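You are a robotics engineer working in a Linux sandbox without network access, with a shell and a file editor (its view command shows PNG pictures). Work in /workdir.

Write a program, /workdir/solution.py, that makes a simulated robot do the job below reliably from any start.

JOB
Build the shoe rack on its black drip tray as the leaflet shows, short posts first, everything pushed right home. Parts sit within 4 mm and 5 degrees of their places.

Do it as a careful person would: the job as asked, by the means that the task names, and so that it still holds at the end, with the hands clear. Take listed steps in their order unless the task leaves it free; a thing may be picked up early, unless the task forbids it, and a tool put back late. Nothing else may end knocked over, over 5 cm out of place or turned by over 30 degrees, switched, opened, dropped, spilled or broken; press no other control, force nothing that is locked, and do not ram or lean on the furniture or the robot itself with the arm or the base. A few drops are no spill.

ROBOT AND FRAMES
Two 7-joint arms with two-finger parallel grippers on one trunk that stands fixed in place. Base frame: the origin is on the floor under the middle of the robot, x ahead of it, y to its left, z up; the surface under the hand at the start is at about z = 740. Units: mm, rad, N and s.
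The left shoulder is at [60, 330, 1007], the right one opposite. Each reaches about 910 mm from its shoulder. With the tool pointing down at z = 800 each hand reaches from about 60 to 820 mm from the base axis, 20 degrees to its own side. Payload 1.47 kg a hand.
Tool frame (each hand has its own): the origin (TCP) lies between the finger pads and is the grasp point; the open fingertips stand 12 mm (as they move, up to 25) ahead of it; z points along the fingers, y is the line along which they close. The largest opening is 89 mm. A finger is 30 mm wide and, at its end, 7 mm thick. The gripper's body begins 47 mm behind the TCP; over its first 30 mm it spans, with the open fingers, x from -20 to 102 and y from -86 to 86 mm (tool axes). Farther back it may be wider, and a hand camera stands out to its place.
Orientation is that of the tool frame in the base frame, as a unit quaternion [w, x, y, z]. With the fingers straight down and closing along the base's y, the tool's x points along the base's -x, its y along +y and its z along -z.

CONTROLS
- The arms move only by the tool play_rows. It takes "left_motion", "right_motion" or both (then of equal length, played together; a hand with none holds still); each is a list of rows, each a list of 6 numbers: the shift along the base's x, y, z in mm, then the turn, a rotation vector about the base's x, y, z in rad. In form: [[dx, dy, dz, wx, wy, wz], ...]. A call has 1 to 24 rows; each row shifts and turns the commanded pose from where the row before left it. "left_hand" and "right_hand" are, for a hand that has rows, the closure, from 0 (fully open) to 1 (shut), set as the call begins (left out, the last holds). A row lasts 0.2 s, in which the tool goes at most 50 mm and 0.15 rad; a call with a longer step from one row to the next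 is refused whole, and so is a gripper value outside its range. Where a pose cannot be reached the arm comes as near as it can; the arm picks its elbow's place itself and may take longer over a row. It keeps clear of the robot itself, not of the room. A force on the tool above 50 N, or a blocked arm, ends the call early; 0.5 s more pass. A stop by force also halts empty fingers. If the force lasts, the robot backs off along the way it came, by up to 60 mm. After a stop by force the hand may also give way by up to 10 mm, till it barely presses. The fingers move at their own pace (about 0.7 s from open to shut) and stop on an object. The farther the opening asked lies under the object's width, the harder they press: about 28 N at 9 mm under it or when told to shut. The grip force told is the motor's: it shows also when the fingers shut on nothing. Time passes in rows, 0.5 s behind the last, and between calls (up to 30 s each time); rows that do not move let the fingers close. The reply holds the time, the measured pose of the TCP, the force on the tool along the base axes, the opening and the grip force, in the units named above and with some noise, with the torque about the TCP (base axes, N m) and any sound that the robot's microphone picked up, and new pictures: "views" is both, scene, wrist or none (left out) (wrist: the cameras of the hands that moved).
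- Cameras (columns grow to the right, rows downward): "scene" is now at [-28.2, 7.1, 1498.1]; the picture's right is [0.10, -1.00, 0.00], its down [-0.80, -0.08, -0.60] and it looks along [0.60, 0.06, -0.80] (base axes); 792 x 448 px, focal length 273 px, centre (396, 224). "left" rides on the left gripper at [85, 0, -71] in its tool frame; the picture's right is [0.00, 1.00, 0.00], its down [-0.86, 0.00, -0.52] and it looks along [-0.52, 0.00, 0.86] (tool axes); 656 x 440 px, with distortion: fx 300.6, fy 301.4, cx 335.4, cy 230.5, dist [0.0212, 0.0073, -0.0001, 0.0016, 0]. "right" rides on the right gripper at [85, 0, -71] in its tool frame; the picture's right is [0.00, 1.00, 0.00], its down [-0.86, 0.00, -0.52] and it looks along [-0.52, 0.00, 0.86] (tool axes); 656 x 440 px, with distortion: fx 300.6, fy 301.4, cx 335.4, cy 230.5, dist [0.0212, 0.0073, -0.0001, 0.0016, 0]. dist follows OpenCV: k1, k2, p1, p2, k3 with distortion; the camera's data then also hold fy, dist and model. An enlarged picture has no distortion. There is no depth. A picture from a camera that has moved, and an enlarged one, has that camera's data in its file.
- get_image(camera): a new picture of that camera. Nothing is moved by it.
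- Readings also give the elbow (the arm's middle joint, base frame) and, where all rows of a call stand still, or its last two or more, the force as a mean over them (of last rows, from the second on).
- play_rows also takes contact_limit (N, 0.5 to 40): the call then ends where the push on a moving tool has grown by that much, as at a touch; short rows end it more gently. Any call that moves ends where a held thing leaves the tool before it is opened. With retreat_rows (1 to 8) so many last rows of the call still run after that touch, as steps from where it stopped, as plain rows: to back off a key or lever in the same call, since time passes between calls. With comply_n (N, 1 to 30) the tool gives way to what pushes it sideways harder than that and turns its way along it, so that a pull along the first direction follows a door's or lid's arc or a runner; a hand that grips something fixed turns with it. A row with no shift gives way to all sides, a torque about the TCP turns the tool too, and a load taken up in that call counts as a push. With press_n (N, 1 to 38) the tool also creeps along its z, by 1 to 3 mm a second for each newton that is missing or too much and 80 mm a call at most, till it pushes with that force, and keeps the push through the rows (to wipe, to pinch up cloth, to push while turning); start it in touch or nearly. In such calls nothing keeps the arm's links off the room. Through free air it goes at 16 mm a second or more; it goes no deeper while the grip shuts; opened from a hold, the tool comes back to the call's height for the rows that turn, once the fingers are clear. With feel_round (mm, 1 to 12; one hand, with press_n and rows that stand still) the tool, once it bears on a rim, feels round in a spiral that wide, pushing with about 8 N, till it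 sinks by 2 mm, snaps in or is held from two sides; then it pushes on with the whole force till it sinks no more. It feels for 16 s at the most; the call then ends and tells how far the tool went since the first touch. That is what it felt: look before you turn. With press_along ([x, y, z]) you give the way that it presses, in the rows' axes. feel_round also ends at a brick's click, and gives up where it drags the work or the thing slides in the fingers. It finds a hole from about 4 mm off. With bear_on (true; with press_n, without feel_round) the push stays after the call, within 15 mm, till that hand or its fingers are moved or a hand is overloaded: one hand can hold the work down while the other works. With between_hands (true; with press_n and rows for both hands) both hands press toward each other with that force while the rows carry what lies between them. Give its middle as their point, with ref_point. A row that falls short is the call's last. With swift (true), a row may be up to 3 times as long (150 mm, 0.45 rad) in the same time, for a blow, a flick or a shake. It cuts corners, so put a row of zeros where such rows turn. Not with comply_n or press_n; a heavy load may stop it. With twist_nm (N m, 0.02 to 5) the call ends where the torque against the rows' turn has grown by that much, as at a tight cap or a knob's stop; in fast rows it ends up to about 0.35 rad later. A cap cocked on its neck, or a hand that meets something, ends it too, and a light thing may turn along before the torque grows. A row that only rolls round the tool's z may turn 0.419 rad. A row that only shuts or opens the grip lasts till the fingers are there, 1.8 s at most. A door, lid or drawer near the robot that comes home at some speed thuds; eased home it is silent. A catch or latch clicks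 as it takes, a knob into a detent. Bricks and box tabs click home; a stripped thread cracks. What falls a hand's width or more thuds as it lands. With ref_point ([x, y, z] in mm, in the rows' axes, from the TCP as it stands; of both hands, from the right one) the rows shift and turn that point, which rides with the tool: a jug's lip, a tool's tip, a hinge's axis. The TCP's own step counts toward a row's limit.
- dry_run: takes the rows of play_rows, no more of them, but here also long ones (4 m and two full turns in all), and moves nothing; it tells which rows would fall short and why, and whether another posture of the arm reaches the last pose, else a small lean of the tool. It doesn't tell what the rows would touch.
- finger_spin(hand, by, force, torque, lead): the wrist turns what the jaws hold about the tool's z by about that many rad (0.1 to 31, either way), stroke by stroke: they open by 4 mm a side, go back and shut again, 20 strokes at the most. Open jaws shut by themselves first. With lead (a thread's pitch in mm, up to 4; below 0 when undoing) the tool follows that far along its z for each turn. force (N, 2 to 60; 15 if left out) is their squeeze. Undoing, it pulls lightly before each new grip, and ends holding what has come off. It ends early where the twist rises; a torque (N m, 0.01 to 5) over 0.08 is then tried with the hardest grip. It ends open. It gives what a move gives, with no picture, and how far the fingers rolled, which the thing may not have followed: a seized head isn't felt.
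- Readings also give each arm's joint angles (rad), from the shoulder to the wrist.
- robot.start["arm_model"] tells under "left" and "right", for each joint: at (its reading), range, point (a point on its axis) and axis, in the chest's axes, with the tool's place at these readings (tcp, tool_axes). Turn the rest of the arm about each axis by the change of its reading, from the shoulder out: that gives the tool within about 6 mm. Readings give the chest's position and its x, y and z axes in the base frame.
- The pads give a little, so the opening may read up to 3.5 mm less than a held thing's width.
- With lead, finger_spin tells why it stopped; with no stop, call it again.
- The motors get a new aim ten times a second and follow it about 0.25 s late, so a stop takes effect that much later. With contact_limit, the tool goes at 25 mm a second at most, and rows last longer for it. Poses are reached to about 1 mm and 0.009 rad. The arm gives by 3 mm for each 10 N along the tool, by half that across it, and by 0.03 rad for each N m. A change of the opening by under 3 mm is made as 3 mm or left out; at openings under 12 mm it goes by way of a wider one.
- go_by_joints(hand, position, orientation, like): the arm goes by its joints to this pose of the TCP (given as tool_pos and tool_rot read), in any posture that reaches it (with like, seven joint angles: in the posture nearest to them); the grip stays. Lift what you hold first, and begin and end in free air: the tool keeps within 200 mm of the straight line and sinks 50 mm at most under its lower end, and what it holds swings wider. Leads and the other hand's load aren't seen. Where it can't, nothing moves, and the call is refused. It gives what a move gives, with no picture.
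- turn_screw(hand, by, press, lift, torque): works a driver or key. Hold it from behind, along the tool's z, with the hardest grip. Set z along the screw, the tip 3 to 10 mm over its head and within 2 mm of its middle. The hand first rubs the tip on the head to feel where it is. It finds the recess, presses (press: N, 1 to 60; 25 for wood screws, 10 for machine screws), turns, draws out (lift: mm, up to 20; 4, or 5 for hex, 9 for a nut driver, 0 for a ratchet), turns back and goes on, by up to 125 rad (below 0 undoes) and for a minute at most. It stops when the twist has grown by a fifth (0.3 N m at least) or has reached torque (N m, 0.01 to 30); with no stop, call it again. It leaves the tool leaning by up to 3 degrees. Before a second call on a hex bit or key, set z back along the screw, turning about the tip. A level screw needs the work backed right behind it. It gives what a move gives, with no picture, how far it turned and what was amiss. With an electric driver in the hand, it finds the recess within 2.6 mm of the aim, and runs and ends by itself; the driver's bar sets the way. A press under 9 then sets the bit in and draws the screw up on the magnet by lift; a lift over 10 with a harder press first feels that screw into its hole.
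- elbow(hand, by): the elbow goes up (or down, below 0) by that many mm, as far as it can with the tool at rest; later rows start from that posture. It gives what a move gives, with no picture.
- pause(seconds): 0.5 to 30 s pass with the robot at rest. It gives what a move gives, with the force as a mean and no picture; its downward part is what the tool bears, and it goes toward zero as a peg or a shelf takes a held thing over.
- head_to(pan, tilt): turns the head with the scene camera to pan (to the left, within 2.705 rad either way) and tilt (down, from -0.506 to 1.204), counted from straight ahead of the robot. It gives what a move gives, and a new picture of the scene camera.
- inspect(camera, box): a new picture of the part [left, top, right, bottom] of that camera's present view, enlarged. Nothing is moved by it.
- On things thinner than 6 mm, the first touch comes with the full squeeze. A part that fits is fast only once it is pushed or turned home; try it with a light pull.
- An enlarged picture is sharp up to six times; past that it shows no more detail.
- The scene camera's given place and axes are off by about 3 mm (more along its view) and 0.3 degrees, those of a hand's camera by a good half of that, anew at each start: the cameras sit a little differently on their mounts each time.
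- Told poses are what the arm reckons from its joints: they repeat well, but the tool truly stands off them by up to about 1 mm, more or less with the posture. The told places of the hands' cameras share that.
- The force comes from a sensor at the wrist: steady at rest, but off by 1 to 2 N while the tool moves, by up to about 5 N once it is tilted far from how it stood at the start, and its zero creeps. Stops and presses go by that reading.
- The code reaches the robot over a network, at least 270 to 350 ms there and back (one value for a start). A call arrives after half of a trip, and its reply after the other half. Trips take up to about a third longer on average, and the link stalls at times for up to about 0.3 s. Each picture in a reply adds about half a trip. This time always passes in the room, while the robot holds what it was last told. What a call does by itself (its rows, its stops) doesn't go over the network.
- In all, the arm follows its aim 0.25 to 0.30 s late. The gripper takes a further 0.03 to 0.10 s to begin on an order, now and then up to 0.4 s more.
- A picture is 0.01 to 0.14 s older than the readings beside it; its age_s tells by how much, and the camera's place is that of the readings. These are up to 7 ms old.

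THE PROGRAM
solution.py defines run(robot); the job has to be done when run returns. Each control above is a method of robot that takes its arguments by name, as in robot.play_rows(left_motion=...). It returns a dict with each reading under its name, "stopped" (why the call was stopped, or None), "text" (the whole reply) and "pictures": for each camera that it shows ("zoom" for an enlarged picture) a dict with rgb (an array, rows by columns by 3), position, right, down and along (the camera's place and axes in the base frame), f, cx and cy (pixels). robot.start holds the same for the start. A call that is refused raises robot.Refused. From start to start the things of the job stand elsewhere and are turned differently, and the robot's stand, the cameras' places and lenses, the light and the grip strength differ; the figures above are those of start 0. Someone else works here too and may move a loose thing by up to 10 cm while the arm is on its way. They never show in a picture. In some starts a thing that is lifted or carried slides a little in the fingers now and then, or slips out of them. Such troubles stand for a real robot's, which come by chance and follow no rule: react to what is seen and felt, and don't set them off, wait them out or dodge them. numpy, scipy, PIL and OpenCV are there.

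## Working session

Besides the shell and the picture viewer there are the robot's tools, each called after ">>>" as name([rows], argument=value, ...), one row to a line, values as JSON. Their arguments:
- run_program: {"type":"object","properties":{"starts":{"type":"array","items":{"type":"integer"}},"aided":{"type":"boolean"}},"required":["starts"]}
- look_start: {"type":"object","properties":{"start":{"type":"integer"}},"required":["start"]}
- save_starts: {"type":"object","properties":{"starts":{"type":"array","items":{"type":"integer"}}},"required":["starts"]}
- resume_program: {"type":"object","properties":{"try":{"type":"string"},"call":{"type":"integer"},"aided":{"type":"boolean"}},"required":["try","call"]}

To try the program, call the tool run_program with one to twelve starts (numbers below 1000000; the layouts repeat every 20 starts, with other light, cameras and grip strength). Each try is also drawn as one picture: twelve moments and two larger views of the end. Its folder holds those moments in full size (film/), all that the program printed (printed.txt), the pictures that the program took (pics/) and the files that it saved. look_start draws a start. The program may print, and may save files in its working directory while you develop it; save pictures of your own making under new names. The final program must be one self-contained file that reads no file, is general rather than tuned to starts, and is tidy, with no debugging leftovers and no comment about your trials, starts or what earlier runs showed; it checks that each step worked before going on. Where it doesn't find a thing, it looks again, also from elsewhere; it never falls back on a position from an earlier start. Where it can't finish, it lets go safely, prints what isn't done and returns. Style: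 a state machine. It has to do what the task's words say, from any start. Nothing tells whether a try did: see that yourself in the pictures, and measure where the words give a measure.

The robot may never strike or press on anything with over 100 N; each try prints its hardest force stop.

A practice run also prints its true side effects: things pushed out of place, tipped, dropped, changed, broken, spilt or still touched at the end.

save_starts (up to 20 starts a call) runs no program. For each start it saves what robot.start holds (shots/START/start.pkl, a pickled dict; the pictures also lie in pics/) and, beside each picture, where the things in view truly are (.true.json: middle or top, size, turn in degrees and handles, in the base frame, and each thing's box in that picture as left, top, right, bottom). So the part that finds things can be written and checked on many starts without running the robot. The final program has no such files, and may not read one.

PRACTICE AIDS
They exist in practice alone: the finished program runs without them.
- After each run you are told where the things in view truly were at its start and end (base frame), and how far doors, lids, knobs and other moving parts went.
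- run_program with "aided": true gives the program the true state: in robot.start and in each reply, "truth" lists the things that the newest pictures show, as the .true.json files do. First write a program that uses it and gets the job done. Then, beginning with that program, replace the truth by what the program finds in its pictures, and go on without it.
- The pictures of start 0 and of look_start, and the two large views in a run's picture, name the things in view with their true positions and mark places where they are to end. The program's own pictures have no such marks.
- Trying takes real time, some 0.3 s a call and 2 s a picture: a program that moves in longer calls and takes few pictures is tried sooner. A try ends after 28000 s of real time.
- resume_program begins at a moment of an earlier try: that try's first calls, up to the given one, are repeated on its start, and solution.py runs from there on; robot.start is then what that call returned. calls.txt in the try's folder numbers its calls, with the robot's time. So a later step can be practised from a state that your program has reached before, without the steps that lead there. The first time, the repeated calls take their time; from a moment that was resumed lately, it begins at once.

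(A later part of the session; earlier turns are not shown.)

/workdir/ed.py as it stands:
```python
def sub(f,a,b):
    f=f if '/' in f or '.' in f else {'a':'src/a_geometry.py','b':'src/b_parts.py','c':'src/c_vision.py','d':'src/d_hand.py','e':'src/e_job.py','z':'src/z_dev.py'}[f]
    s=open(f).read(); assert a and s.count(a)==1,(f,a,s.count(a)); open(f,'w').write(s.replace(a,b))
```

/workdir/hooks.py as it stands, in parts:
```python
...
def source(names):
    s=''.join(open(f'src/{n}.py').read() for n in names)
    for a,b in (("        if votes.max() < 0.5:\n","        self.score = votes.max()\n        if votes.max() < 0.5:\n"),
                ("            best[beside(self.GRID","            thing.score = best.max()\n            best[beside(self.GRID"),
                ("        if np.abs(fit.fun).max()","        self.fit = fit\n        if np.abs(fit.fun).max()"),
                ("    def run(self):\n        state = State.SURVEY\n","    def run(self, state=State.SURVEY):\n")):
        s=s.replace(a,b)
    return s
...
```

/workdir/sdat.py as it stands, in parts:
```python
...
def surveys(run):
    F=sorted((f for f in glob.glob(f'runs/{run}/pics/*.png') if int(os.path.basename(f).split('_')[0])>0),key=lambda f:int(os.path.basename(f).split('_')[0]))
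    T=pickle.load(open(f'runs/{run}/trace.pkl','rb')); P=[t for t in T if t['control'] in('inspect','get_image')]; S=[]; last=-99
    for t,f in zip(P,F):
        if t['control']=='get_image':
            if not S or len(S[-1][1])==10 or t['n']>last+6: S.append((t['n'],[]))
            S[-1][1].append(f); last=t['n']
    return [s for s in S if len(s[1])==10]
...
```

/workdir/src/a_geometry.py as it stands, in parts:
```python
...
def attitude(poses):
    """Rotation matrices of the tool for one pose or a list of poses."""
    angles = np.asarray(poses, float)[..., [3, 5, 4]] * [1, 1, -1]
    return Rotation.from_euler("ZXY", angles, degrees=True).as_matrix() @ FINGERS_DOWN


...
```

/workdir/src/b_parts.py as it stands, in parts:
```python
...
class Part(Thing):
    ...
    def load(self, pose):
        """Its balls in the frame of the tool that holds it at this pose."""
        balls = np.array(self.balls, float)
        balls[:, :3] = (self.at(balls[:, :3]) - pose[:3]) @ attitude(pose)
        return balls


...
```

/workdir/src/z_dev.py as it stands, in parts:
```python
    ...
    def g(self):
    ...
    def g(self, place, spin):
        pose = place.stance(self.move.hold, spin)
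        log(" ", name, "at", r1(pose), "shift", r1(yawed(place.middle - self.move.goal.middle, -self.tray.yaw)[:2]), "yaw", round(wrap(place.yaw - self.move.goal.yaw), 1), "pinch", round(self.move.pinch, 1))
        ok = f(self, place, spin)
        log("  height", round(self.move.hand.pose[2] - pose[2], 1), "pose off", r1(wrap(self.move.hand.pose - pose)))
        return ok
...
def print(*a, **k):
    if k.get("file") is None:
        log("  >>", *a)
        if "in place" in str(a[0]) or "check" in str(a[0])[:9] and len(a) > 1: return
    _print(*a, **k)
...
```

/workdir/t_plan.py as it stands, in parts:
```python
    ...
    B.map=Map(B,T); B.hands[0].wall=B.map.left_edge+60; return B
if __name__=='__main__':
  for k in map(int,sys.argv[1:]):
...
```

```bash
cd /workdir; cat > slides.py <<'E'
# in-hand motion of every carried part (aided runs), in the tool frame
import sys,pickle,hooks; exec(hooks.source(hooks.ALL[:2]))
def carries(run):
    T=pickle.load(open(f'runs/{run}/trace.pkl','rb')); out=[]; cur=None
    for k,t in enumerate(T):
        if not t['load']:
            cur=None; continue
        if cur is None: cur=[T[k-1]]; out.append(cur)
        cur.append(t)
    return out
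def track(c):
    o=[]; last=None
    for t in c:
        L=[x for x in t['truth'] or [] if 'tray' not in x['name']]
        if not L or t['control']=='inspect': continue
        R=attitude(t['pose']); rel=[((np.array(x['centre'])-t['pose'][:3])@R,x) for x in L]
        if last is None: r,x=min(rel,key=lambda r:np.linalg.norm(r[0])); name=x['name']; first=r
        else:
            rel=[r for r in rel if r[1]['name']==name]
            if not rel: continue
            r,x=min(rel,key=lambda r:np.linalg.norm(r[0]-last))
            if np.linalg.norm(r-last)>60: continue
        last=r; o.append((t,r-first,x))
    return o
if __name__=='__main__':
  for run in sys.argv[2:]:
    run=run.replace('runs/','')
    for c in carries(run):
        o=track(c); free=[e for e in o if e[0]['state']!='seat' or abs((e[0]['force'] or [0,0,0])[2])<2.5]
        if free and max(np.linalg.norm(e[1]) for e in free)>float(sys.argv[1]):
            s=[]; last=np.zeros(3)
            for t,d,x in o:
                if np.linalg.norm(d-last)>1.7: s.append(f"#{t['n']}{t['state'][0]}({t['clock']-c[0]['clock']:.0f}s){d.round().astype(int).tolist()}t{x.get('tilt')}".replace(' ','')); last=d
            print(run[4:],o[0][2]['name'],'tilt%.0f grip %s'%(c[0]['pose'][4],c[1]['grip']),*s[:7])
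E
python3 slides.py 2.8 runs/01[6-9]* | cut -c1-230
```

```text
start12 shelf tube tilt25 grip 28.2 #413f(1s)[-5,2,9]t9
start13 shelf tube tilt25 grip 28.1 #267f(1s)[-6,0,15]t9
start13 shelf tube tilt25 grip 28.0 #305f(1s)[-7,-4,15]t9
start13 shelf tube tilt25 grip 28.1 #343f(1s)[-2,0,7]t11
start18 shelf tube tilt37 grip 27.1 #267f(1s)[-11,0,16]t9
start18 shelf tube tilt25 grip 28.1 #347f(1s)[-4,2,9]t9
start18 shelf tube tilt25 grip 28.4 #559f(1s)[-2,0,6]t9 #579p(65s)[-13,0,26]t9 #580p(67s)[0,-1,1]t9
start18 shelf tube tilt37 grip 27.7 #623f(1s)[-3,0,5]t10
start3 shelf tube tilt25 grip 27.7 #258f(1s)[-10,0,21]t10
start3 shelf tube tilt25 grip 27.5 #333f(1s)[-8,4,20]t11
start3 shelf tube tilt25 grip 27.9 #546f(1s)[-2,0,6]t11
start4 side rail tilt-12 grip 27.8 #199a(9s)[3,-2,0]t0 #200a(11s)[2,-3,-1]t0 #202a(18s)[2,0,0]t24 #205s(26s)[3,-2,-1]t3
start4 shelf tube tilt25 grip 27.4 #269f(1s)[-6,0,15]t9
start4 shelf tube tilt25 grip 28.1 #309f(1s)[-7,4,16]t9
start4 shelf tube tilt25 grip 27.6 #348f(1s)[-8,3,17]t9
start4 side rail tilt-12 grip 27.7 #494s(20s)[1,-3,-1]t7
start5 shelf tube tilt25 grip 28.1 #265f(2s)[-7,3,16]t9 #269a(12s)[-24,-38,-13]t9
start5 shelf tube tilt25 grip 27.6 #305f(1s)[-6,0,13]t9
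start5 shelf tube tilt25 grip 27.7 #345f(1s)[-3,2,9]t9
start7 shelf tube tilt37 grip 28.0 #311f(1s)[-9,0,14]t11
start7 shelf tube tilt37 grip 28.1 #350f(1s)[-11,4,15]t11
start7 shelf tube tilt37 grip 27.3 #561f(1s)[-10,0,14]t11
start10 shelf tube tilt25 grip 28.0 #358f(1s)[-4,2,8]t9
start10 shelf tube tilt25 grip 28.4 #590f(1s)[-6,4,13]t9
start10 short post tilt25 grip 27.7 #667f(1s)[-2,0,5]t0
start11 shelf tube tilt25 grip 27.2 #266f(1s)[-3,2,8]t9
start11 shelf tube tilt25 grip 26.9 #300f(1s)[-3,2,8]t9
start11 shelf tube tilt12 grip 27.0 #387f(1s)[-2,2,9]t9
start12 side rail tilt25 grip 27.8 #201s(8s)[3,0,1]t0
start12 shelf tube tilt12 grip 27.6 #378f(1s)[-4,-3,17]t9
start12 shelf tube tilt12 grip 27.0 #411f(1s)[-5,-4,21]t9
start12 shelf tube tilt37 grip 27.9 #649f(1s)[-3,0,5]t11
start14 shelf tube tilt25 grip 28.1 #267f(1s)[-4,2,7]t9
start14 shelf tube tilt25 grip 27.9 #302f(1s)[-3,2,8]t9
start14 shelf tube tilt25 grip 27.1 #336f(1s)[-3,2,7]t9
start6 shelf tube tilt25 grip 27.8 #367f(1s)[-4,2,9]t10
start6 shelf tube tilt25 grip 28.1 #403f(1s)[-4,2,9]t10
start6 shelf tube tilt25 grip 28.1 #661f(1s)[-3,2,8]t10
start7 shelf tube tilt25 grip 27.5 #301f(1s)[-4,2,9]t11
start7 shelf tube tilt25 grip 27.9 #334f(1s)[-4,2,8]t11
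start7 shelf tube tilt37 grip 27.6 #542f(1s)[-6,2,7]t11
start8 shelf tube tilt25 grip 28.1 #313f(1s)[-6,4,14]t9
start8 shelf tube tilt25 grip 27.9 #348f(1s)[-4,2,9]t9
start8 shelf tube tilt25 grip 27.4 #382f(1s)[-7,3,16]t11
start9 shelf tube tilt25 grip 27.4 #266f(1s)[-8,3,18]t11
start9 shelf tube tilt25 grip 27.9 #301f(1s)[-6,3,13]t11
start9 shelf tube tilt25 grip 27.8 #336f(1s)[-6,3,14]t11
start0 side rail tilt25 grip 28.1 #199a(9s)[0,-1,3]t0
start0 shelf tube tilt25 grip 28.0 #267f(1s)[-8,5,18]t11
start0 shelf tube tilt25 grip 27.9 #307f(1s)[-8,5,19]t11
start0 shelf tube tilt25 grip 27.9 #346f(1s)[-10,5,21]t11
start0 side rail tilt-12 grip 27.9 #501s(24s)[-1,2,0]t2
start11 shelf tube tilt25 grip 27.2 #264f(1s)[-6,3,13]t9
start11 shelf tube tilt25 grip 26.3 #303f(1s)[-4,2,8]t9
start11 shelf tube tilt25 grip 27.4 #342f(1s)[-6,3,13]t9
start12 shelf tube tilt25 grip 28.0 #371f(1s)[-10,5,21]t9
start12 shelf tube tilt25 grip 27.9 #609f(1s)[-8,4,18]t9
start12 side rail tilt24 grip 27.9 #687f(1s)[-3,0,7]t0
start15 shelf tube tilt25 grip 21.7 #262f(1s)[-8,5,20]t11
start15 shelf tube tilt25 grip 21.5 #342f(1s)[-9,5,22]t11
start15 shelf tube tilt25 grip 22.4 #633f(1s)[-9,3,19]t11
start16 shelf tube tilt25 grip 26.0 #410f(1s)[-8,4,17]t9
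start16 shelf tube tilt25 grip 25.6 #451f(1s)[-8,4,18]t9
start16 shelf tube tilt25 grip 25.6 #491f(1s)[-9,4,19]t9
start2 side rail tilt25 grip 27.9 #196a(8s)[-2,1,3]t0
start2 side rail tilt25 grip 28.1 #238s(12s)[-1,-1,2]t1
start2 side rail tilt37 grip 27.8 #572s(15s)[-3,0,3]t0
start2 side rail tilt25 grip 28.1 #601f(1s)[-4,-2,8]t1
start2 short post tilt25 grip 27.7 #641f(1s)[-3,-2,8]t0
start2 short post tilt37 grip 27.5 #682f(1s)[-4,0,6]t0
start9 shelf tube tilt25 grip 28.2 #266f(1s)[-9,5,19]t9
start9 shelf tube tilt25 grip 27.6 #306f(1s)[-8,5,19]t9
start9 shelf tube tilt25 grip 27.9 #345f(1s)[-8,5,18]t11
start201 shelf tube tilt25 grip 27.9 #274f(1s)[-6,3,15]t9
start201 shelf tube tilt25 grip 27.6 #352f(1s)[-9,5,18]t9
start201 shelf tube tilt25 grip 27.9 #610f(1s)[-9,4,18]t9
start203 side rail tilt25 grip 28.4 #231a(3s)[-1,1,3]t0
start203 shelf tube tilt25 grip 27.9 #266f(1s)[-7,4,16]t11
start203 shelf tube tilt25 grip 28.1 #305f(1s)[-8,5,18]t11
start203 shelf tube tilt25 grip 27.7 #344f(1s)[-9,4,18]t11
start203 side rail tilt25 grip 28.3 #495a(11s)[-6,0,9]t0 #508p(54s)[-7,0,12]t1 #510p(63s)[-34,-17,49]t89
start204 short post tilt25 grip 27.7 #642f(1s)[-3,-2,7]t0
start204 short post tilt25 grip 27.5 #682f(1s)[-4,-2,8]t0
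start204 short post tilt25 grip 27.4 #722f(1s)[-2,0,5]t0
start205 shelf tube tilt25 grip 28.0 #266f(1s)[-4,2,9]t9 #270a(11s)[-23,-39,-15]t9
start205 shelf tube tilt25 grip 27.7 #305f(1s)[-4,3,9]t9
start205 shelf tube tilt25 grip 27.9 #345f(1s)[-5,2,9]t9
start205 side rail tilt25 grip 27.7 #542a(3s)[-4,-1,6]t0 #543a(5s)[-4,0,9]t1 #562p(82s)[-4,-1,6]t0
start207 shelf tube tilt25 grip 21.0 #325f(1s)[-8,5,18]t10
start207 shelf tube tilt25 grip 21.6 #400f(1s)[-9,5,22]t11
start207 shelf tube tilt37 grip 21.0 #684f(1s)[-4,0,6]t11
start210 shelf tube tilt25 grip 27.5 #343f(1s)[-9,4,18]t9
start210 shelf tube tilt25 grip 28.0 #384f(1s)[-9,5,19]t9
start210 shelf tube tilt25 grip 27.7 #424f(1s)[-8,4,19]t9
start213 shelf tube tilt25 grip 24.1 #269f(1s)[-8,4,17]t9
start213 shelf tube tilt25 grip 23.7 #308f(1s)[-8,3,16]t9
start213 shelf tube tilt25 grip 24.2 #347f(1s)[-7,4,16]t9
start217 shelf tube tilt12 grip 27.6 #264f(1s)[-2,2,10]t9
start217 shelf tube tilt12 grip 27.5 #305f(1s)[-2,2,8]t9
start217 short post tilt12 grip 27.6 #638f(1s)[-1,0,7]t0
start218 shelf tube tilt25 grip 28.1 #303f(1s)[-2,1,7]t10
start218 shelf tube tilt25 grip 27.2 #344f(1s)[-4,2,9]t10
start218 shelf tube tilt25 grip 28.4 #658f(1s)[-8,3,16]t11
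start219 side rail tilt25 grip 10.3 #198f(1s)[-7,0,17]t0 #199a(3s)[-8,-9,17]t3
start219 side rail tilt37 grip 21.7 #267a(8s)[-3,-2,4]t1
start219 shelf tube tilt25 grip 22.3 #338f(1s)[-8,5,18]t9
start219 shelf tube tilt25 grip 22.2 #377f(1s)[-8,4,18]t9
start219 shelf tube tilt25 grip 22.6 #415f(1s)[-8,4,17]t9
start219 side rail tilt37 grip 22.0 #562a(9s)[-1,-1,2]t0
start219 side rail tilt25 grip 22.1 #604a(10s)[-2,1,0]t0 #607a(14s)[-3,0,3]t0
```

```bash
cd /workdir; python3 - <<'E'
from ed import sub
sub('slides.py',"if last is None: r,x=min(rel,key=lambda r:np.linalg.norm(r[0])); name=x['name']; first=r\n","""if last is None:
            r,x=min(rel,key=lambda r:np.linalg.norm(r[0]*[1,4,1])); name=x['name']; first=r
            if abs(r[1])>8 or np.linalg.norm(r)>70 or abs(c[1]['gap']-(26 if 'rail' in name else 16))>3: return []
""")
sub('slides.py',"if np.linalg.norm(r-last)>60: continue","if np.linalg.norm(r-last)>25: continue")
E
python3 slides.py 2.8 runs/01[6-9]* | cut -c1-230 | head -40; python3 - <<'E'
from slides import *
import glob,collections
n=collections.Counter(); g=[]
for r in sorted(glob.glob('runs/01[6-9]*')):
    C=carries(r[5:]); g.append((r[14:],round(np.median([c[1]['grip'] for c in C]))))
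    for c in C:
        o=track(c)
        if o: n[o[0][2]['name']]+=1
print(n,g)
E
```

```text
start4 side rail tilt-12 grip 27.8 #199a(9s)[3,-2,0]t0 #200a(11s)[2,-3,-1]t0 #202a(18s)[2,0,0]t24 #205s(26s)[3,-2,-1]t3
start4 side rail tilt-12 grip 27.7 #494s(20s)[1,-3,-1]t7
start12 side rail tilt25 grip 27.8 #201s(8s)[3,0,1]t0
start0 side rail tilt25 grip 28.1 #199a(9s)[0,-1,3]t0
start0 side rail tilt-12 grip 27.9 #501s(24s)[-1,2,0]t2
start2 side rail tilt25 grip 27.9 #196a(8s)[-2,1,3]t0
start2 side rail tilt25 grip 28.1 #238s(12s)[-1,-1,2]t1
start2 side rail tilt37 grip 27.8 #572s(15s)[-3,0,3]t0
start203 side rail tilt25 grip 28.4 #231a(3s)[-1,1,3]t0
start203 side rail tilt25 grip 28.3 #495a(11s)[-6,0,9]t0 #508p(54s)[-7,0,12]t1
start205 side rail tilt25 grip 27.7 #542a(3s)[-4,-1,6]t0 #543a(5s)[-4,0,9]t1 #562p(82s)[-4,-1,6]t0
start219 side rail tilt25 grip 10.3 #198f(1s)[-7,0,17]t0 #199a(3s)[-8,-9,17]t3
start219 side rail tilt37 grip 21.7 #267a(8s)[-3,-2,4]t1
start219 side rail tilt37 grip 22.0 #562a(9s)[-1,-1,2]t0
start219 side rail tilt25 grip 22.1 #604a(10s)[-2,1,0]t0 #607a(14s)[-3,0,3]t0
Counter({'side rail': 151, 'short post': 136, 'long post': 132, 'shelf tube': 109}) [('10', 28), ('12', 28), ('13', 28), ('18', 28), ('3', 28), ('4', 28), ('5', 28), ('7', 28), ('10', 28), ('11', 27), ('12', 28), ('14', 28), ('6', 28), ('7', 28), ('8', 28), ('9', 28), ('0', 28), ('11', 27), ('12', 28), ('15', 22), ('16', 26), ('17', 28), ('2', 28), ('9', 28), ('201', 28), ('203', 28), ('204', 28), ('205', 28), ('207', 21), ('210', 28), ('213', 24), ('217', 28), ('218', 28), ('219', 22)]
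```

```bash
cd /workdir; python3 - <<'E'
import pickle, numpy as np
def show(run,a,b,name='rail'):
    T=pickle.load(open(f'runs/{run}/trace.pkl','rb')); print(run)
    for t in T[a-1:b]:
        if t['control']=='inspect': continue
        L=[x for x in t['truth'] or [] if name in x['name']]; x=min(L,key=lambda x:np.linalg.norm(np.array(x['centre'])-t['pose'][:3]))
        print(' ',t['n'],t['state'],round(t['clock'],1),np.round(t['pose'],0).astype(int).tolist(),'gap',t['gap'],'grip',t['grip'],'F',t['force'],'|',x['centre'],x.get('yaw'),x.get('tilt'))
show('019_start219',196,201); show('019_start203',507,511); show('019_start218',485,502)
E
```

```text
019_start219
  196 fetch 365.1 [566, 263, 779, -2, 25, 0] gap 33.6 grip 0.1 F [-0.8, 0.2, 0.1] | [568.0, 257.0, 762.0] 88.0 0
  197 fetch 366.4 [566, 263, 780, -2, 25, 0] gap 26.0 grip 21.8 F [-0.7, 0.3, 0.1] | [568.0, 257.0, 762.0] 88.0 0
  198 fetch 367.5 [565, 263, 798, -2, 25, 0] gap 26.0 grip 10.3 F [-0.7, 0.1, -0.5] | [568.0, 257.0, 762.0] 88.0 0
  199 aim 369.1 [565, 263, 866, -2, 25, 0] gap 8.0 grip 21.8 F [-0.2, -0.4, -0.6] | [568.0, 266.0, 830.0] 87.0 3
  200 survey 370.8 [565, 263, 866, -2, 25, 0] gap 88.8 grip 0.1 F [-0.5, -0.5, 0.4] | [568.0, 260.0, 762.0] 82.0 0
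  201 survey 374.1 [400, 480, 1120, 0, 10, 0] gap 88.8 grip 0.1 F [-0.7, 0.3, -0.1] | [352.0, 469.0, 762.0] -179.0 0
019_start203
  507 put_back 921.2 [534, -139, 1020, 3, 25, 0] gap 26.0 grip 28.2 F [0.5, 0.1, -0.3] | [538.0, -144.0, 992.0] 93.0 0
  508 put_back 926.3 [392, 484, 1026, -3, 25, 0] gap 26.0 grip 27.7 F [0.3, 0.1, -0.2] | [396.0, 479.0, 995.0] 87.0 1
  509 put_back 927.4 [392, 482, 1026, -3, 25, 0] gap 26.0 grip 27.3 F [0.4, 0.1, -0.3] | [396.0, 478.0, 995.0] 87.0 1
  510 put_back 935.7 [392, 483, 835, -3, 25, 0] gap 0.0 grip 22.4 F [0.4, 0.1, 0.2] | [388.0, 496.0, 758.0] 104.0 89
  511 survey 937.4 [392, 483, 835, -3, 25, 0] gap 88.7 grip 0.1 F [0.3, 0.1, 0.4] | [389.0, 498.0, 757.0] 81.0 90
019_start218
  485 fetch 856.5 [584, 454, 775, 0, 0, 0] gap 26.0 grip 28.0 F [1.3, -1.3, 1.2] | [582.0, 458.0, 762.0] -90.0 0
  486 fetch 857.6 [584, 454, 793, 0, 0, 0] gap 26.0 grip 27.6 F [1.3, -1.1, 0.4] | [582.0, 458.0, 781.0] -90.0 0
  487 aim 860.0 [584, 454, 1019, 0, 0, 0] gap 26.0 grip 27.3 F [0.9, -1.1, 0.3] | [582.0, 458.0, 1006.0] -90.0 0
  488 aim 865.7 [593, 65, 1020, -148, 0, 0] gap 26.0 grip 28.1 F [0.9, -1.0, 0.3] | [597.0, 62.0, 1007.0] 122.0 0
  489 aim 868.5 [547, -38, 1022, -187, 0, 0] gap 26.0 grip 28.3 F [1.1, -1.4, 0.6] | [548.0, -43.0, 1009.0] 83.0 0
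  491 aim 870.3 [547, -38, 1031, -187, 0, 0] gap 26.0 grip 28.5 F [0.9, -1.5, 0.1] | [548.0, -42.0, 1018.0] 83.0 0
  492 aim 875.4 [647, 26, 1031, -98, 30, 0] gap 26.0 grip 28.6 F [0.4, -1.6, 0.6] | [650.0, 21.0, 1019.0] 172.0 30
  494 seat 881.1 [592, 11, 1024, -187, 0, 0] gap 26.0 grip 28.0 F [1.0, -1.2, 0.7] | [594.0, 6.0, 1011.0] 83.0 0
  495 seat 882.2 [592, 9, 1024, -187, 0, 0] gap 26.0 grip 27.6 F [1.0, -1.1, 0.4] | [594.0, 4.0, 1011.0] 83.0 0
  496 seat 884.3 [593, 10, 1002, -187, 0, 0] gap 26.0 grip 27.5 F [1.1, -1.2, 0.6] | [594.0, 4.0, 989.0] 83.0 1
  497 seat 887.6 [593, 9, 997, -187, -1, 0] gap 26.0 grip 28.2 F [0.6, -1.2, 7.3] | [594.0, 4.0, 984.0] 82.0 4
  498 seat 891.0 [593, 8, 996, -187, -1, 1] gap 26.0 grip 27.4 F [0.0, -1.5, 7.7] | [594.0, 3.0, 984.0] 82.0 4
  499 seat 894.3 [592, 9, 996, -187, -1, 0] gap 26.0 grip 27.8 F [0.0, -1.0, 7.9] | [594.0, 4.0, 984.0] 82.0 4
  500 seat 911.4 [590, 10, 995, -190, -1, 1] gap 26.0 grip 28.3 F [-0.4, -2.0, 7.9] | [591.0, 5.0, 983.0] 80.0 4
  501 put_back 912.5 [590, 11, 1017, -190, 0, 0] gap 26.0 grip 27.8 F [0.8, -1.1, 0.1] | [591.0, 6.0, 1005.0] 80.0 4
  502 put_back 918.3 [616, 358, 1024, -45, 0, 0] gap 26.0 grip 27.8 F [0.8, -1.4, 1.0] | [617.0, 362.0, 1011.0] -135.0 4
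```

```bash
cd /workdir && ls && wc -l src/* && ls runs | tail -5
```

```text
__pycache__
ana.py
build.sh
ds.py
dv.py
ed.py
fin.py
hooks.py
jumps.py
kall.sh
kin.py
ksim.py
log.txt
mont.py
old
pics
resume.py
rf.py
runs
sdat.py
shots
sl.sh
slides.py
solution.py
src
start0
sv.py
t_by.py
t_cap.py
t_cap2.py
t_cap3.py
t_cap4.py
t_leaf.py
t_map.py
t_plan.py
t_plan2.py
t_snap.py
t_survey.py
t_sv.py
t_sv2.py
t_tube.py
tmp
ut.py
  111 src/a_geometry.py
  237 src/b_parts.py
  154 src/c_vision.py
  402 src/d_hand.py
  419 src/e_job.py
    1 src/start0.py
   17 src/x_reach.py
  155 src/z_dev.py
 1496 total
019_start210
019_start213
019_start217
019_start218
019_start219
```

```bash
cd /workdir && cat src/a_geometry* src/b_parts*
```

```text
"""Builds the two-tier shoe rack on its drip tray, in the leaflet's order.

The wrist cameras map the table and are calibrated on the tray's sockets. A state machine then
takes one part after another: plan, fetch, aim, seat, check. Units: mm, degrees, N.

A pose is the six numbers x, y, z, heading, tilt, roll. With no angles the fingers point down and
the camera is on the far side; tilt swings the fingers toward the heading, and roll turns the tool
about the heading. A solid is an upright prism over a rounded box: x, y, yaw, half length, half
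width, corner radius, top.
"""
import contextlib
import copy
import enum
import functools
import itertools
from collections import Counter, namedtuple
from dataclasses import dataclass

import cv2
import numpy as np
from scipy.optimize import least_squares, linear_sum_assignment
from scipy.spatial.transform import Rotation

TABLE = 740.0
UP = np.array([0.0, 0.0, 1.0])
RISE = np.array([0.0, 0.0, 1.0, 0.0, 0.0, 0.0])
FINGERS_DOWN = np.diag([1.0, -1.0, -1.0])
FULL_OPENING = 89.0


class Trouble(Exception):
    """A step did not work out."""


class Unseen(Trouble):
    """A mark could not be seen where it was expected."""


# ---------------------------------------------------------------------------------- geometry

def unit(vectors):
    return vectors / np.linalg.norm(vectors, axis=-1, keepdims=True)


def wrap(angle):
    return (angle + 180) % 360 - 180


def yawed(points, yaw):
    return Rotation.from_euler("z", yaw, degrees=True).apply(np.array(points, float))


def attitude(poses):
    """Rotation matrices of the tool for one pose or a list of poses."""
    angles = np.asarray(poses, float)[..., [3, 5, 4]] * [1, 1, -1]
    return Rotation.from_euler("ZXY", angles, degrees=True).as_matrix() @ FINGERS_DOWN


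def pose_of(position, matrix):
    heading, roll, nod = Rotation.from_matrix(matrix @ FINGERS_DOWN).as_euler("ZXY", degrees=True)
    return np.array([*position, heading, -nod, roll])


def at_height(pose, z):
    return pose + (z - pose[2]) * RISE


def carried(balls, poses):
    """Where balls (x, y, z, radius in the tool frame) are at each of the poses."""
    centres = poses[:, None, :3] + balls[:, :3] @ attitude(poses).transpose(0, 2, 1)
    return np.dstack([centres, np.broadcast_to(balls[:, 3], centres.shape[:2])])


def box_balls(low, high, spacing):
    """Small balls that cover the faces of a box."""
    lines = [np.linspace(a, b, int(np.ceil((b - a) / spacing)) + 1) for a, b in zip(low, high)]
    return [(*point, spacing / 8) for point in itertools.product(*lines)
            if any(value in ends for value, ends in zip(point, zip(low, high)))]


def beside(points, solids):
    """Horizontal distance of each point from each solid, below zero inside."""
    dx, dy = points[..., 0, None] - solids[:, 0], points[..., 1, None] - solids[:, 1]
    cos, sin = np.cos(np.radians(solids[:, 2])), np.sin(np.radians(solids[:, 2]))
    along = np.maximum(np.abs(dx * cos + dy * sin) - solids[:, 3], 0)
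    across = np.maximum(np.abs(dy * cos - dx * sin) - solids[:, 4], 0)
    return np.hypot(along, across) - solids[:, 5]


def clearance(balls, solids):
    """The smallest gap between the balls and the solids."""
    aside = np.maximum(beside(balls, solids), 0)
    above = np.maximum(balls[..., 2, None] - solids[:, 6], 0)
    return (np.hypot(aside, above) - balls[..., 3, None]).min()


def lift_needed(balls, solids, margin):
    """How far the balls must rise to pass over the solids with this margin."""
    reach = balls[..., 3, None] + margin
    aside = np.maximum(beside(balls, solids), 0)
    lift = solids[:, 6] + np.sqrt(np.maximum(reach**2 - aside**2, 0)) - balls[..., 2, None]
    return lift.max(where=aside < reach, initial=-np.inf)


def crossing(rays, z):
    """The point nearest to the rays (origin, direction); at height z where they leave that open."""
    pulls = [(np.eye(3) - np.outer(way, way), origin) for origin, way in rays]
    pulls.append((0.002 * np.outer(UP, UP), z * UP))
    return np.linalg.solve(sum(pull for pull, _ in pulls), sum(pull @ to for pull, to in pulls))


# ---------------------------------------------------------------------------------- parts

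# Edges that a camera can pin down: points, the directions in which it gets brighter there, the
# colour channels that show them best, and the slant of view from which an edge hides its dark side.
Pattern = namedtuple("Pattern", "points brighter channels hiding_slant", defaults=[np.inf])
Mark = namedtuple("Mark", "point yaw pattern")
# How a part lies in the fingers, and a way to turn the hand round the part that leaves it so.
Hold = namedtuple("Hold", "flip tilt offset")
Spin = namedtuple("Spin", "turn roll")


def circles(*edges):
    """Flat concentric edges, each a radius and +1 if it is brighter outside, else -1."""
    outward = np.array([yawed([1, 0, 0], yaw) for yaw in np.arange(0, 360, 7.5)])
    return Pattern(np.vstack([radius * outward for radius, _ in edges]),
                   np.vstack([sign * outward for _, sign in edges]), [2])


def tube_end():
    """The outline of a lying tube's black cap: against the steel, at its face and its sides."""
    edges = [(-3.8, 8 * np.sin(a), 8 * np.cos(a), -1, 0) for a in np.linspace(-0.9, 0.9, 28)]
    edges += [(0.3, y, 0, 1, 0) for y in np.linspace(-5.5, 5.5, 16)]
    edges += [(x, side * y, 0, out, side * 0.9) for side in (-1, 1)
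              for x, y, out in np.linspace((-3.2, 7.9, -0.1), (-0.8, 7.2, 0.6), 10)]
    edges = np.array(edges)
    return Pattern(edges[:, :3], unit(np.c_[edges[:, 3:], 0 * edges[:, 0]]), [0, 1, 2])


RING = circles((10.25, 1), (12.5, -1))
CAP = circles((6.5, -1))._replace(hiding_slant=0.26)
TUBE_END = tube_end()


class Thing:
    """Something that stands level at a place. Its shape and marks are in its own frame."""

    name = ""
    shape = ()          # x, y, half length, half width, corner radius, top
    own_marks = ()

    def __init__(self, middle, yaw=0.0):
        self.middle = np.array(middle, float)
        self.yaw = float(yaw)

    def at(self, points):
        return self.middle + yawed(points, self.yaw)

    def solids(self):
        return np.array([(*self.at((x, y, 0))[:2], self.yaw, *size, self.middle[2] + top)
                         for x, y, *size, top in self.shape])

    def marks(self):
        return [Mark(self.at(m.point), self.yaw + m.yaw, m.pattern) for m in self.own_marks]

    def apart_from(self, other):
        return beside(other.middle, self.solids()).min() > 0

    def distance(self, other):
        """How far its marks lie from those of the other at the most."""
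        return max(np.linalg.norm(a.point - b.point) for a, b in zip(self.marks(), other.marks()))

    def follow(self, expected, seen):
        """Shifts and turns this thing as the points have moved; returns the worst misfit."""
        old, new = (np.array(points)[:, :2] @ [1, 1j] for points in (expected, seen))
        turn = np.angle(np.vdot(old - old.mean(), new - new.mean())) if len(old) > 1 else 0.0
        moved = (np.append(old, self.middle[:2] @ [1, 1j]) - old.mean()) * np.exp(1j * turn)
        moved += new.mean()
        self.middle[:2] = moved[-1].real, moved[-1].imag
        self.yaw += np.degrees(turn)
        return np.abs(moved[:-1] - new).max()


class Tray(Thing):
    name = "tray"
    measured = False    # from close by
    corners = ((98, -160), (98, 160), (-98, -160), (-98, 160))
    shape = ((0, 0, 105, 167, 15, 14), *((x, y, 0, 0, 12.5, 28) for x, y in corners))
    own_marks = tuple(Mark((x, y, 28), 0, RING) for x, y in corners)


class Holder(Thing):
    """The wooden bar in which the posts stand."""

    name = "post holder"
    shape = ((0, 0, 184, 21, 1, 28),)

    def posts(self, kind):
        """A post of this kind in each hole."""
        return [kind(self.at((44.5 * (hole - 3.5), 0, kind.half_height))) for hole in range(8)]


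class Leaflet(Thing):
    """The card that leans back on its stand. Its place is the middle of its lower edge."""

    name = "leaflet"
    shape = tuple((95 + x / 2, 0, 95 - x / 2, 208, 1, 2 * x + 32) for x in range(0, 135, 15))


class Spool(Thing):
    name = "spool of thread"
    shape = ((0, 0, 0, 0, 30, 110),)


class Part(Thing):
    """A thing that the fingers take across its own y."""

    width = 16          # between the pads
    opening = 28        # of the fingers as they come and go
    half_height = 0     # from its middle to its underside
    push = 14           # that sends it home
    proud = 5.5         # if the hand stays this much too high, the part has not gone in
    slants = (-0.2, 0.2)    # of the views that show whether it is home
    tip_height = 0      # of the lowest corner of the fingertips over its middle
    grip_line = 0       # own y of the middle between the pads
    holds = ()
    spins = (Spin(0, 0),)
    balls = ()

    def stance(self, hold, spin):
        """The pose of the tool that has this part in this hold."""
        pose = np.array([0, 0, 0, self.yaw + hold.flip + spin.turn, hold.tilt, spin.roll], float)
        tilt = np.radians(hold.tilt)
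        depth = self.tip_height + 16.5 * np.cos(tilt) + 16 * abs(np.sin(tilt))
        grip = attitude(pose * [0, 0, 0, 1, 0, 1]) @ [hold.offset, 0, -depth]
        pose[:3] = self.at((0, self.grip_line, 0)) + grip - 8 * attitude(pose)[:, 2]
        return pose

    def load(self, pose):
        """Its balls in the frame of the tool that holds it at this pose."""
        balls = np.array(self.balls, float)
        balls[:, :3] = (self.at(balls[:, :3]) - pose[:3]) @ attitude(pose)
        return balls


class Post(Part):
    proud = 11
    holds = tuple(Hold(0, tilt, 0) for tilt in (0, 12, 22, 32, 42))
    spins = tuple(Spin(turn, 0) for turn in range(0, 360, 15))


class ShortPost(Post):
    name = "short post"
    half_height, tip_height = 35, -1
    shape = ((0, 0, 0, 0, 8, 35),)
    own_marks = (Mark((0, 0, 35), 0, CAP),)
    balls = tuple((0, 0, z, 8) for z in np.linspace(-27, 27, 7))


class LongPost(Post):
    name = "long post"
    half_height, tip_height = 75, 28
    shape = ((0, 0, 0, 0, 8, 75),)
    own_marks = (Mark((0, 0, 75), 0, CAP),)
    balls = tuple((0, 0, z, 8) for z in np.linspace(-67, 67, 15))


class Rail(Part):
    """Its cradles face its own y. The fingers take it across the web and one cradle."""

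    name = "side rail"
    width, opening, half_height, tip_height, grip_line = 26, 33, 22, -12, 9
    shape = ((0, 0, 88, 3, 1, 14), *((x, 0, 0, 0, 12.5, 22) for x in (-98, 98)),
             *((x, 12, 10.5, 9, 1, 14) for x in (-60, 0, 60)))
    own_marks = tuple(Mark((x, 0, 22), 0, RING) for x in (-98, 98))
    holds = tuple(Hold(flip, tilt, offset) for flip in (0, 180) for tilt in (-12, 0, 12, 25, 37)
                  for offset in (0, -60, 60) if tilt < 30 or offset >= 0)
    balls = (*((x, 0, z, 13) for x in (-98, 98) for z in (-10, 10)),
             *((x, 6, 0, 17) for x in range(-75, 76, 15)))


class Sleeve(Part):
    """The end of a rail, by which the top tier can be drawn upright."""

    name = "sleeve"
    width, opening, half_height, tip_height = 25, 42, 22, -2
    shape = ((0, 0, 0, 0, 12.5, 22),)
    own_marks = (Mark((0, 0, 22), 0, RING),)
    holds = Post.holds
    spins = tuple(Spin(turn, roll) for turn in (0, 180) for roll in (0, -12, 12))


class Tube(Part):
    name = "shelf tube"
    opening, half_height, push, slants, tip_height = 34, 8, 5, (0,), -9
    shape = ((0, 0, 154, 7, 1, 8),)
    own_marks = (Mark((-155, 0, 0), 180, TUBE_END), Mark((155, 0, 0), 0, TUBE_END))
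    holds = tuple(Hold(0, tilt, offset) for tilt in (0, 12, 25, 37) for offset in (0, -40))
    spins = tuple(Spin(turn, roll) for turn in (0, 180) for roll in (0, -12, 12, -24, 24, -36, 36))
    balls = tuple((x, 0, 0, 8) for x in np.linspace(-147, 147, 31))

    def swung(self, pose, shift, lift, dip):
        """Where the tool goes to shift this tube along itself, lift it and dip its front end."""
        turn = Rotation.from_rotvec(yawed((0, dip, 0), self.yaw), degrees=True).as_matrix()
        position = self.at((shift, 0, lift)) + turn @ (pose[:3] - self.middle)
        return pose_of(position, turn @ attitude(pose))


class Slot(namedtuple("Slot", "label kind place yaw seats sways")):
    """A part's place in the tray's frame, and the marks of what carries it there.

    The joints have play, so seats that stand on the long posts may sway off their places.
    """

    def part(self, tray):
        return self.kind(tray.at(self.place), tray.yaw + self.yaw)

    def marks(self, tray):
        return [Mark(tray.at(m.point), 0, m.pattern) for m in self.seats]

    def entry(self, tray, seen):
        """Where the part has to go in, given where its seats are seen (None if not), and how much
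        too close together they stand along it."""
        part, places = self.part(tray), np.array([mark.point for mark in self.marks(tray)])
        drifts = np.array([seen[k ^ 1] - places[k ^ 1] if point is None else point - places[k]
                           for k, point in enumerate(seen)])
        if self.kind is Tube:
            far = 0.5 + self.place[0] / 196
            places, drifts = ((1 - far) * both[::2] + far * both[1::2] for both in (places, drifts))
        part.follow(places, places + drifts)
        return part, yawed(drifts[0] - drifts[-1], -part.yaw)[0]


def all_slots():
    """The slots in the order of the leaflet's steps; within a step the far ones come first."""
    for tier, post, foot, rim in (("lower", ShortPost, 4, 28), ("upper", LongPost, 78, 98)):
        top, sways = foot + 2 * post.half_height, post is LongPost
        for x, y in Tray.corners:
            label = f"{'far' if x > 0 else 'near'} {'left' if y > 0 else 'right'} {post.name}"
            socket = Mark((x, y, rim), 0, RING)
            yield Slot(label, post, (x, y, foot + post.half_height), 0, [socket], False)
        for side, y, yaw in (("right", -160, 0), ("left", 160, 180)):
            caps = [Mark((x, y, top), 0, CAP) for x in (-98, 98)]
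            yield Slot(f"{tier} {side} rail", Rail, (0, y, top + 2), yaw, caps, sways)
        sleeves = [Mark((x, y, top + 24), 0, RING) for y in (-160, 160) for x in (-98, 98)]
        for row, x in (("far", 60), ("middle", 0), ("near", -60)):
            yield Slot(f"{tier} {row} tube", Tube, (x, 0, top + 6), 90, sleeves, sways)
```

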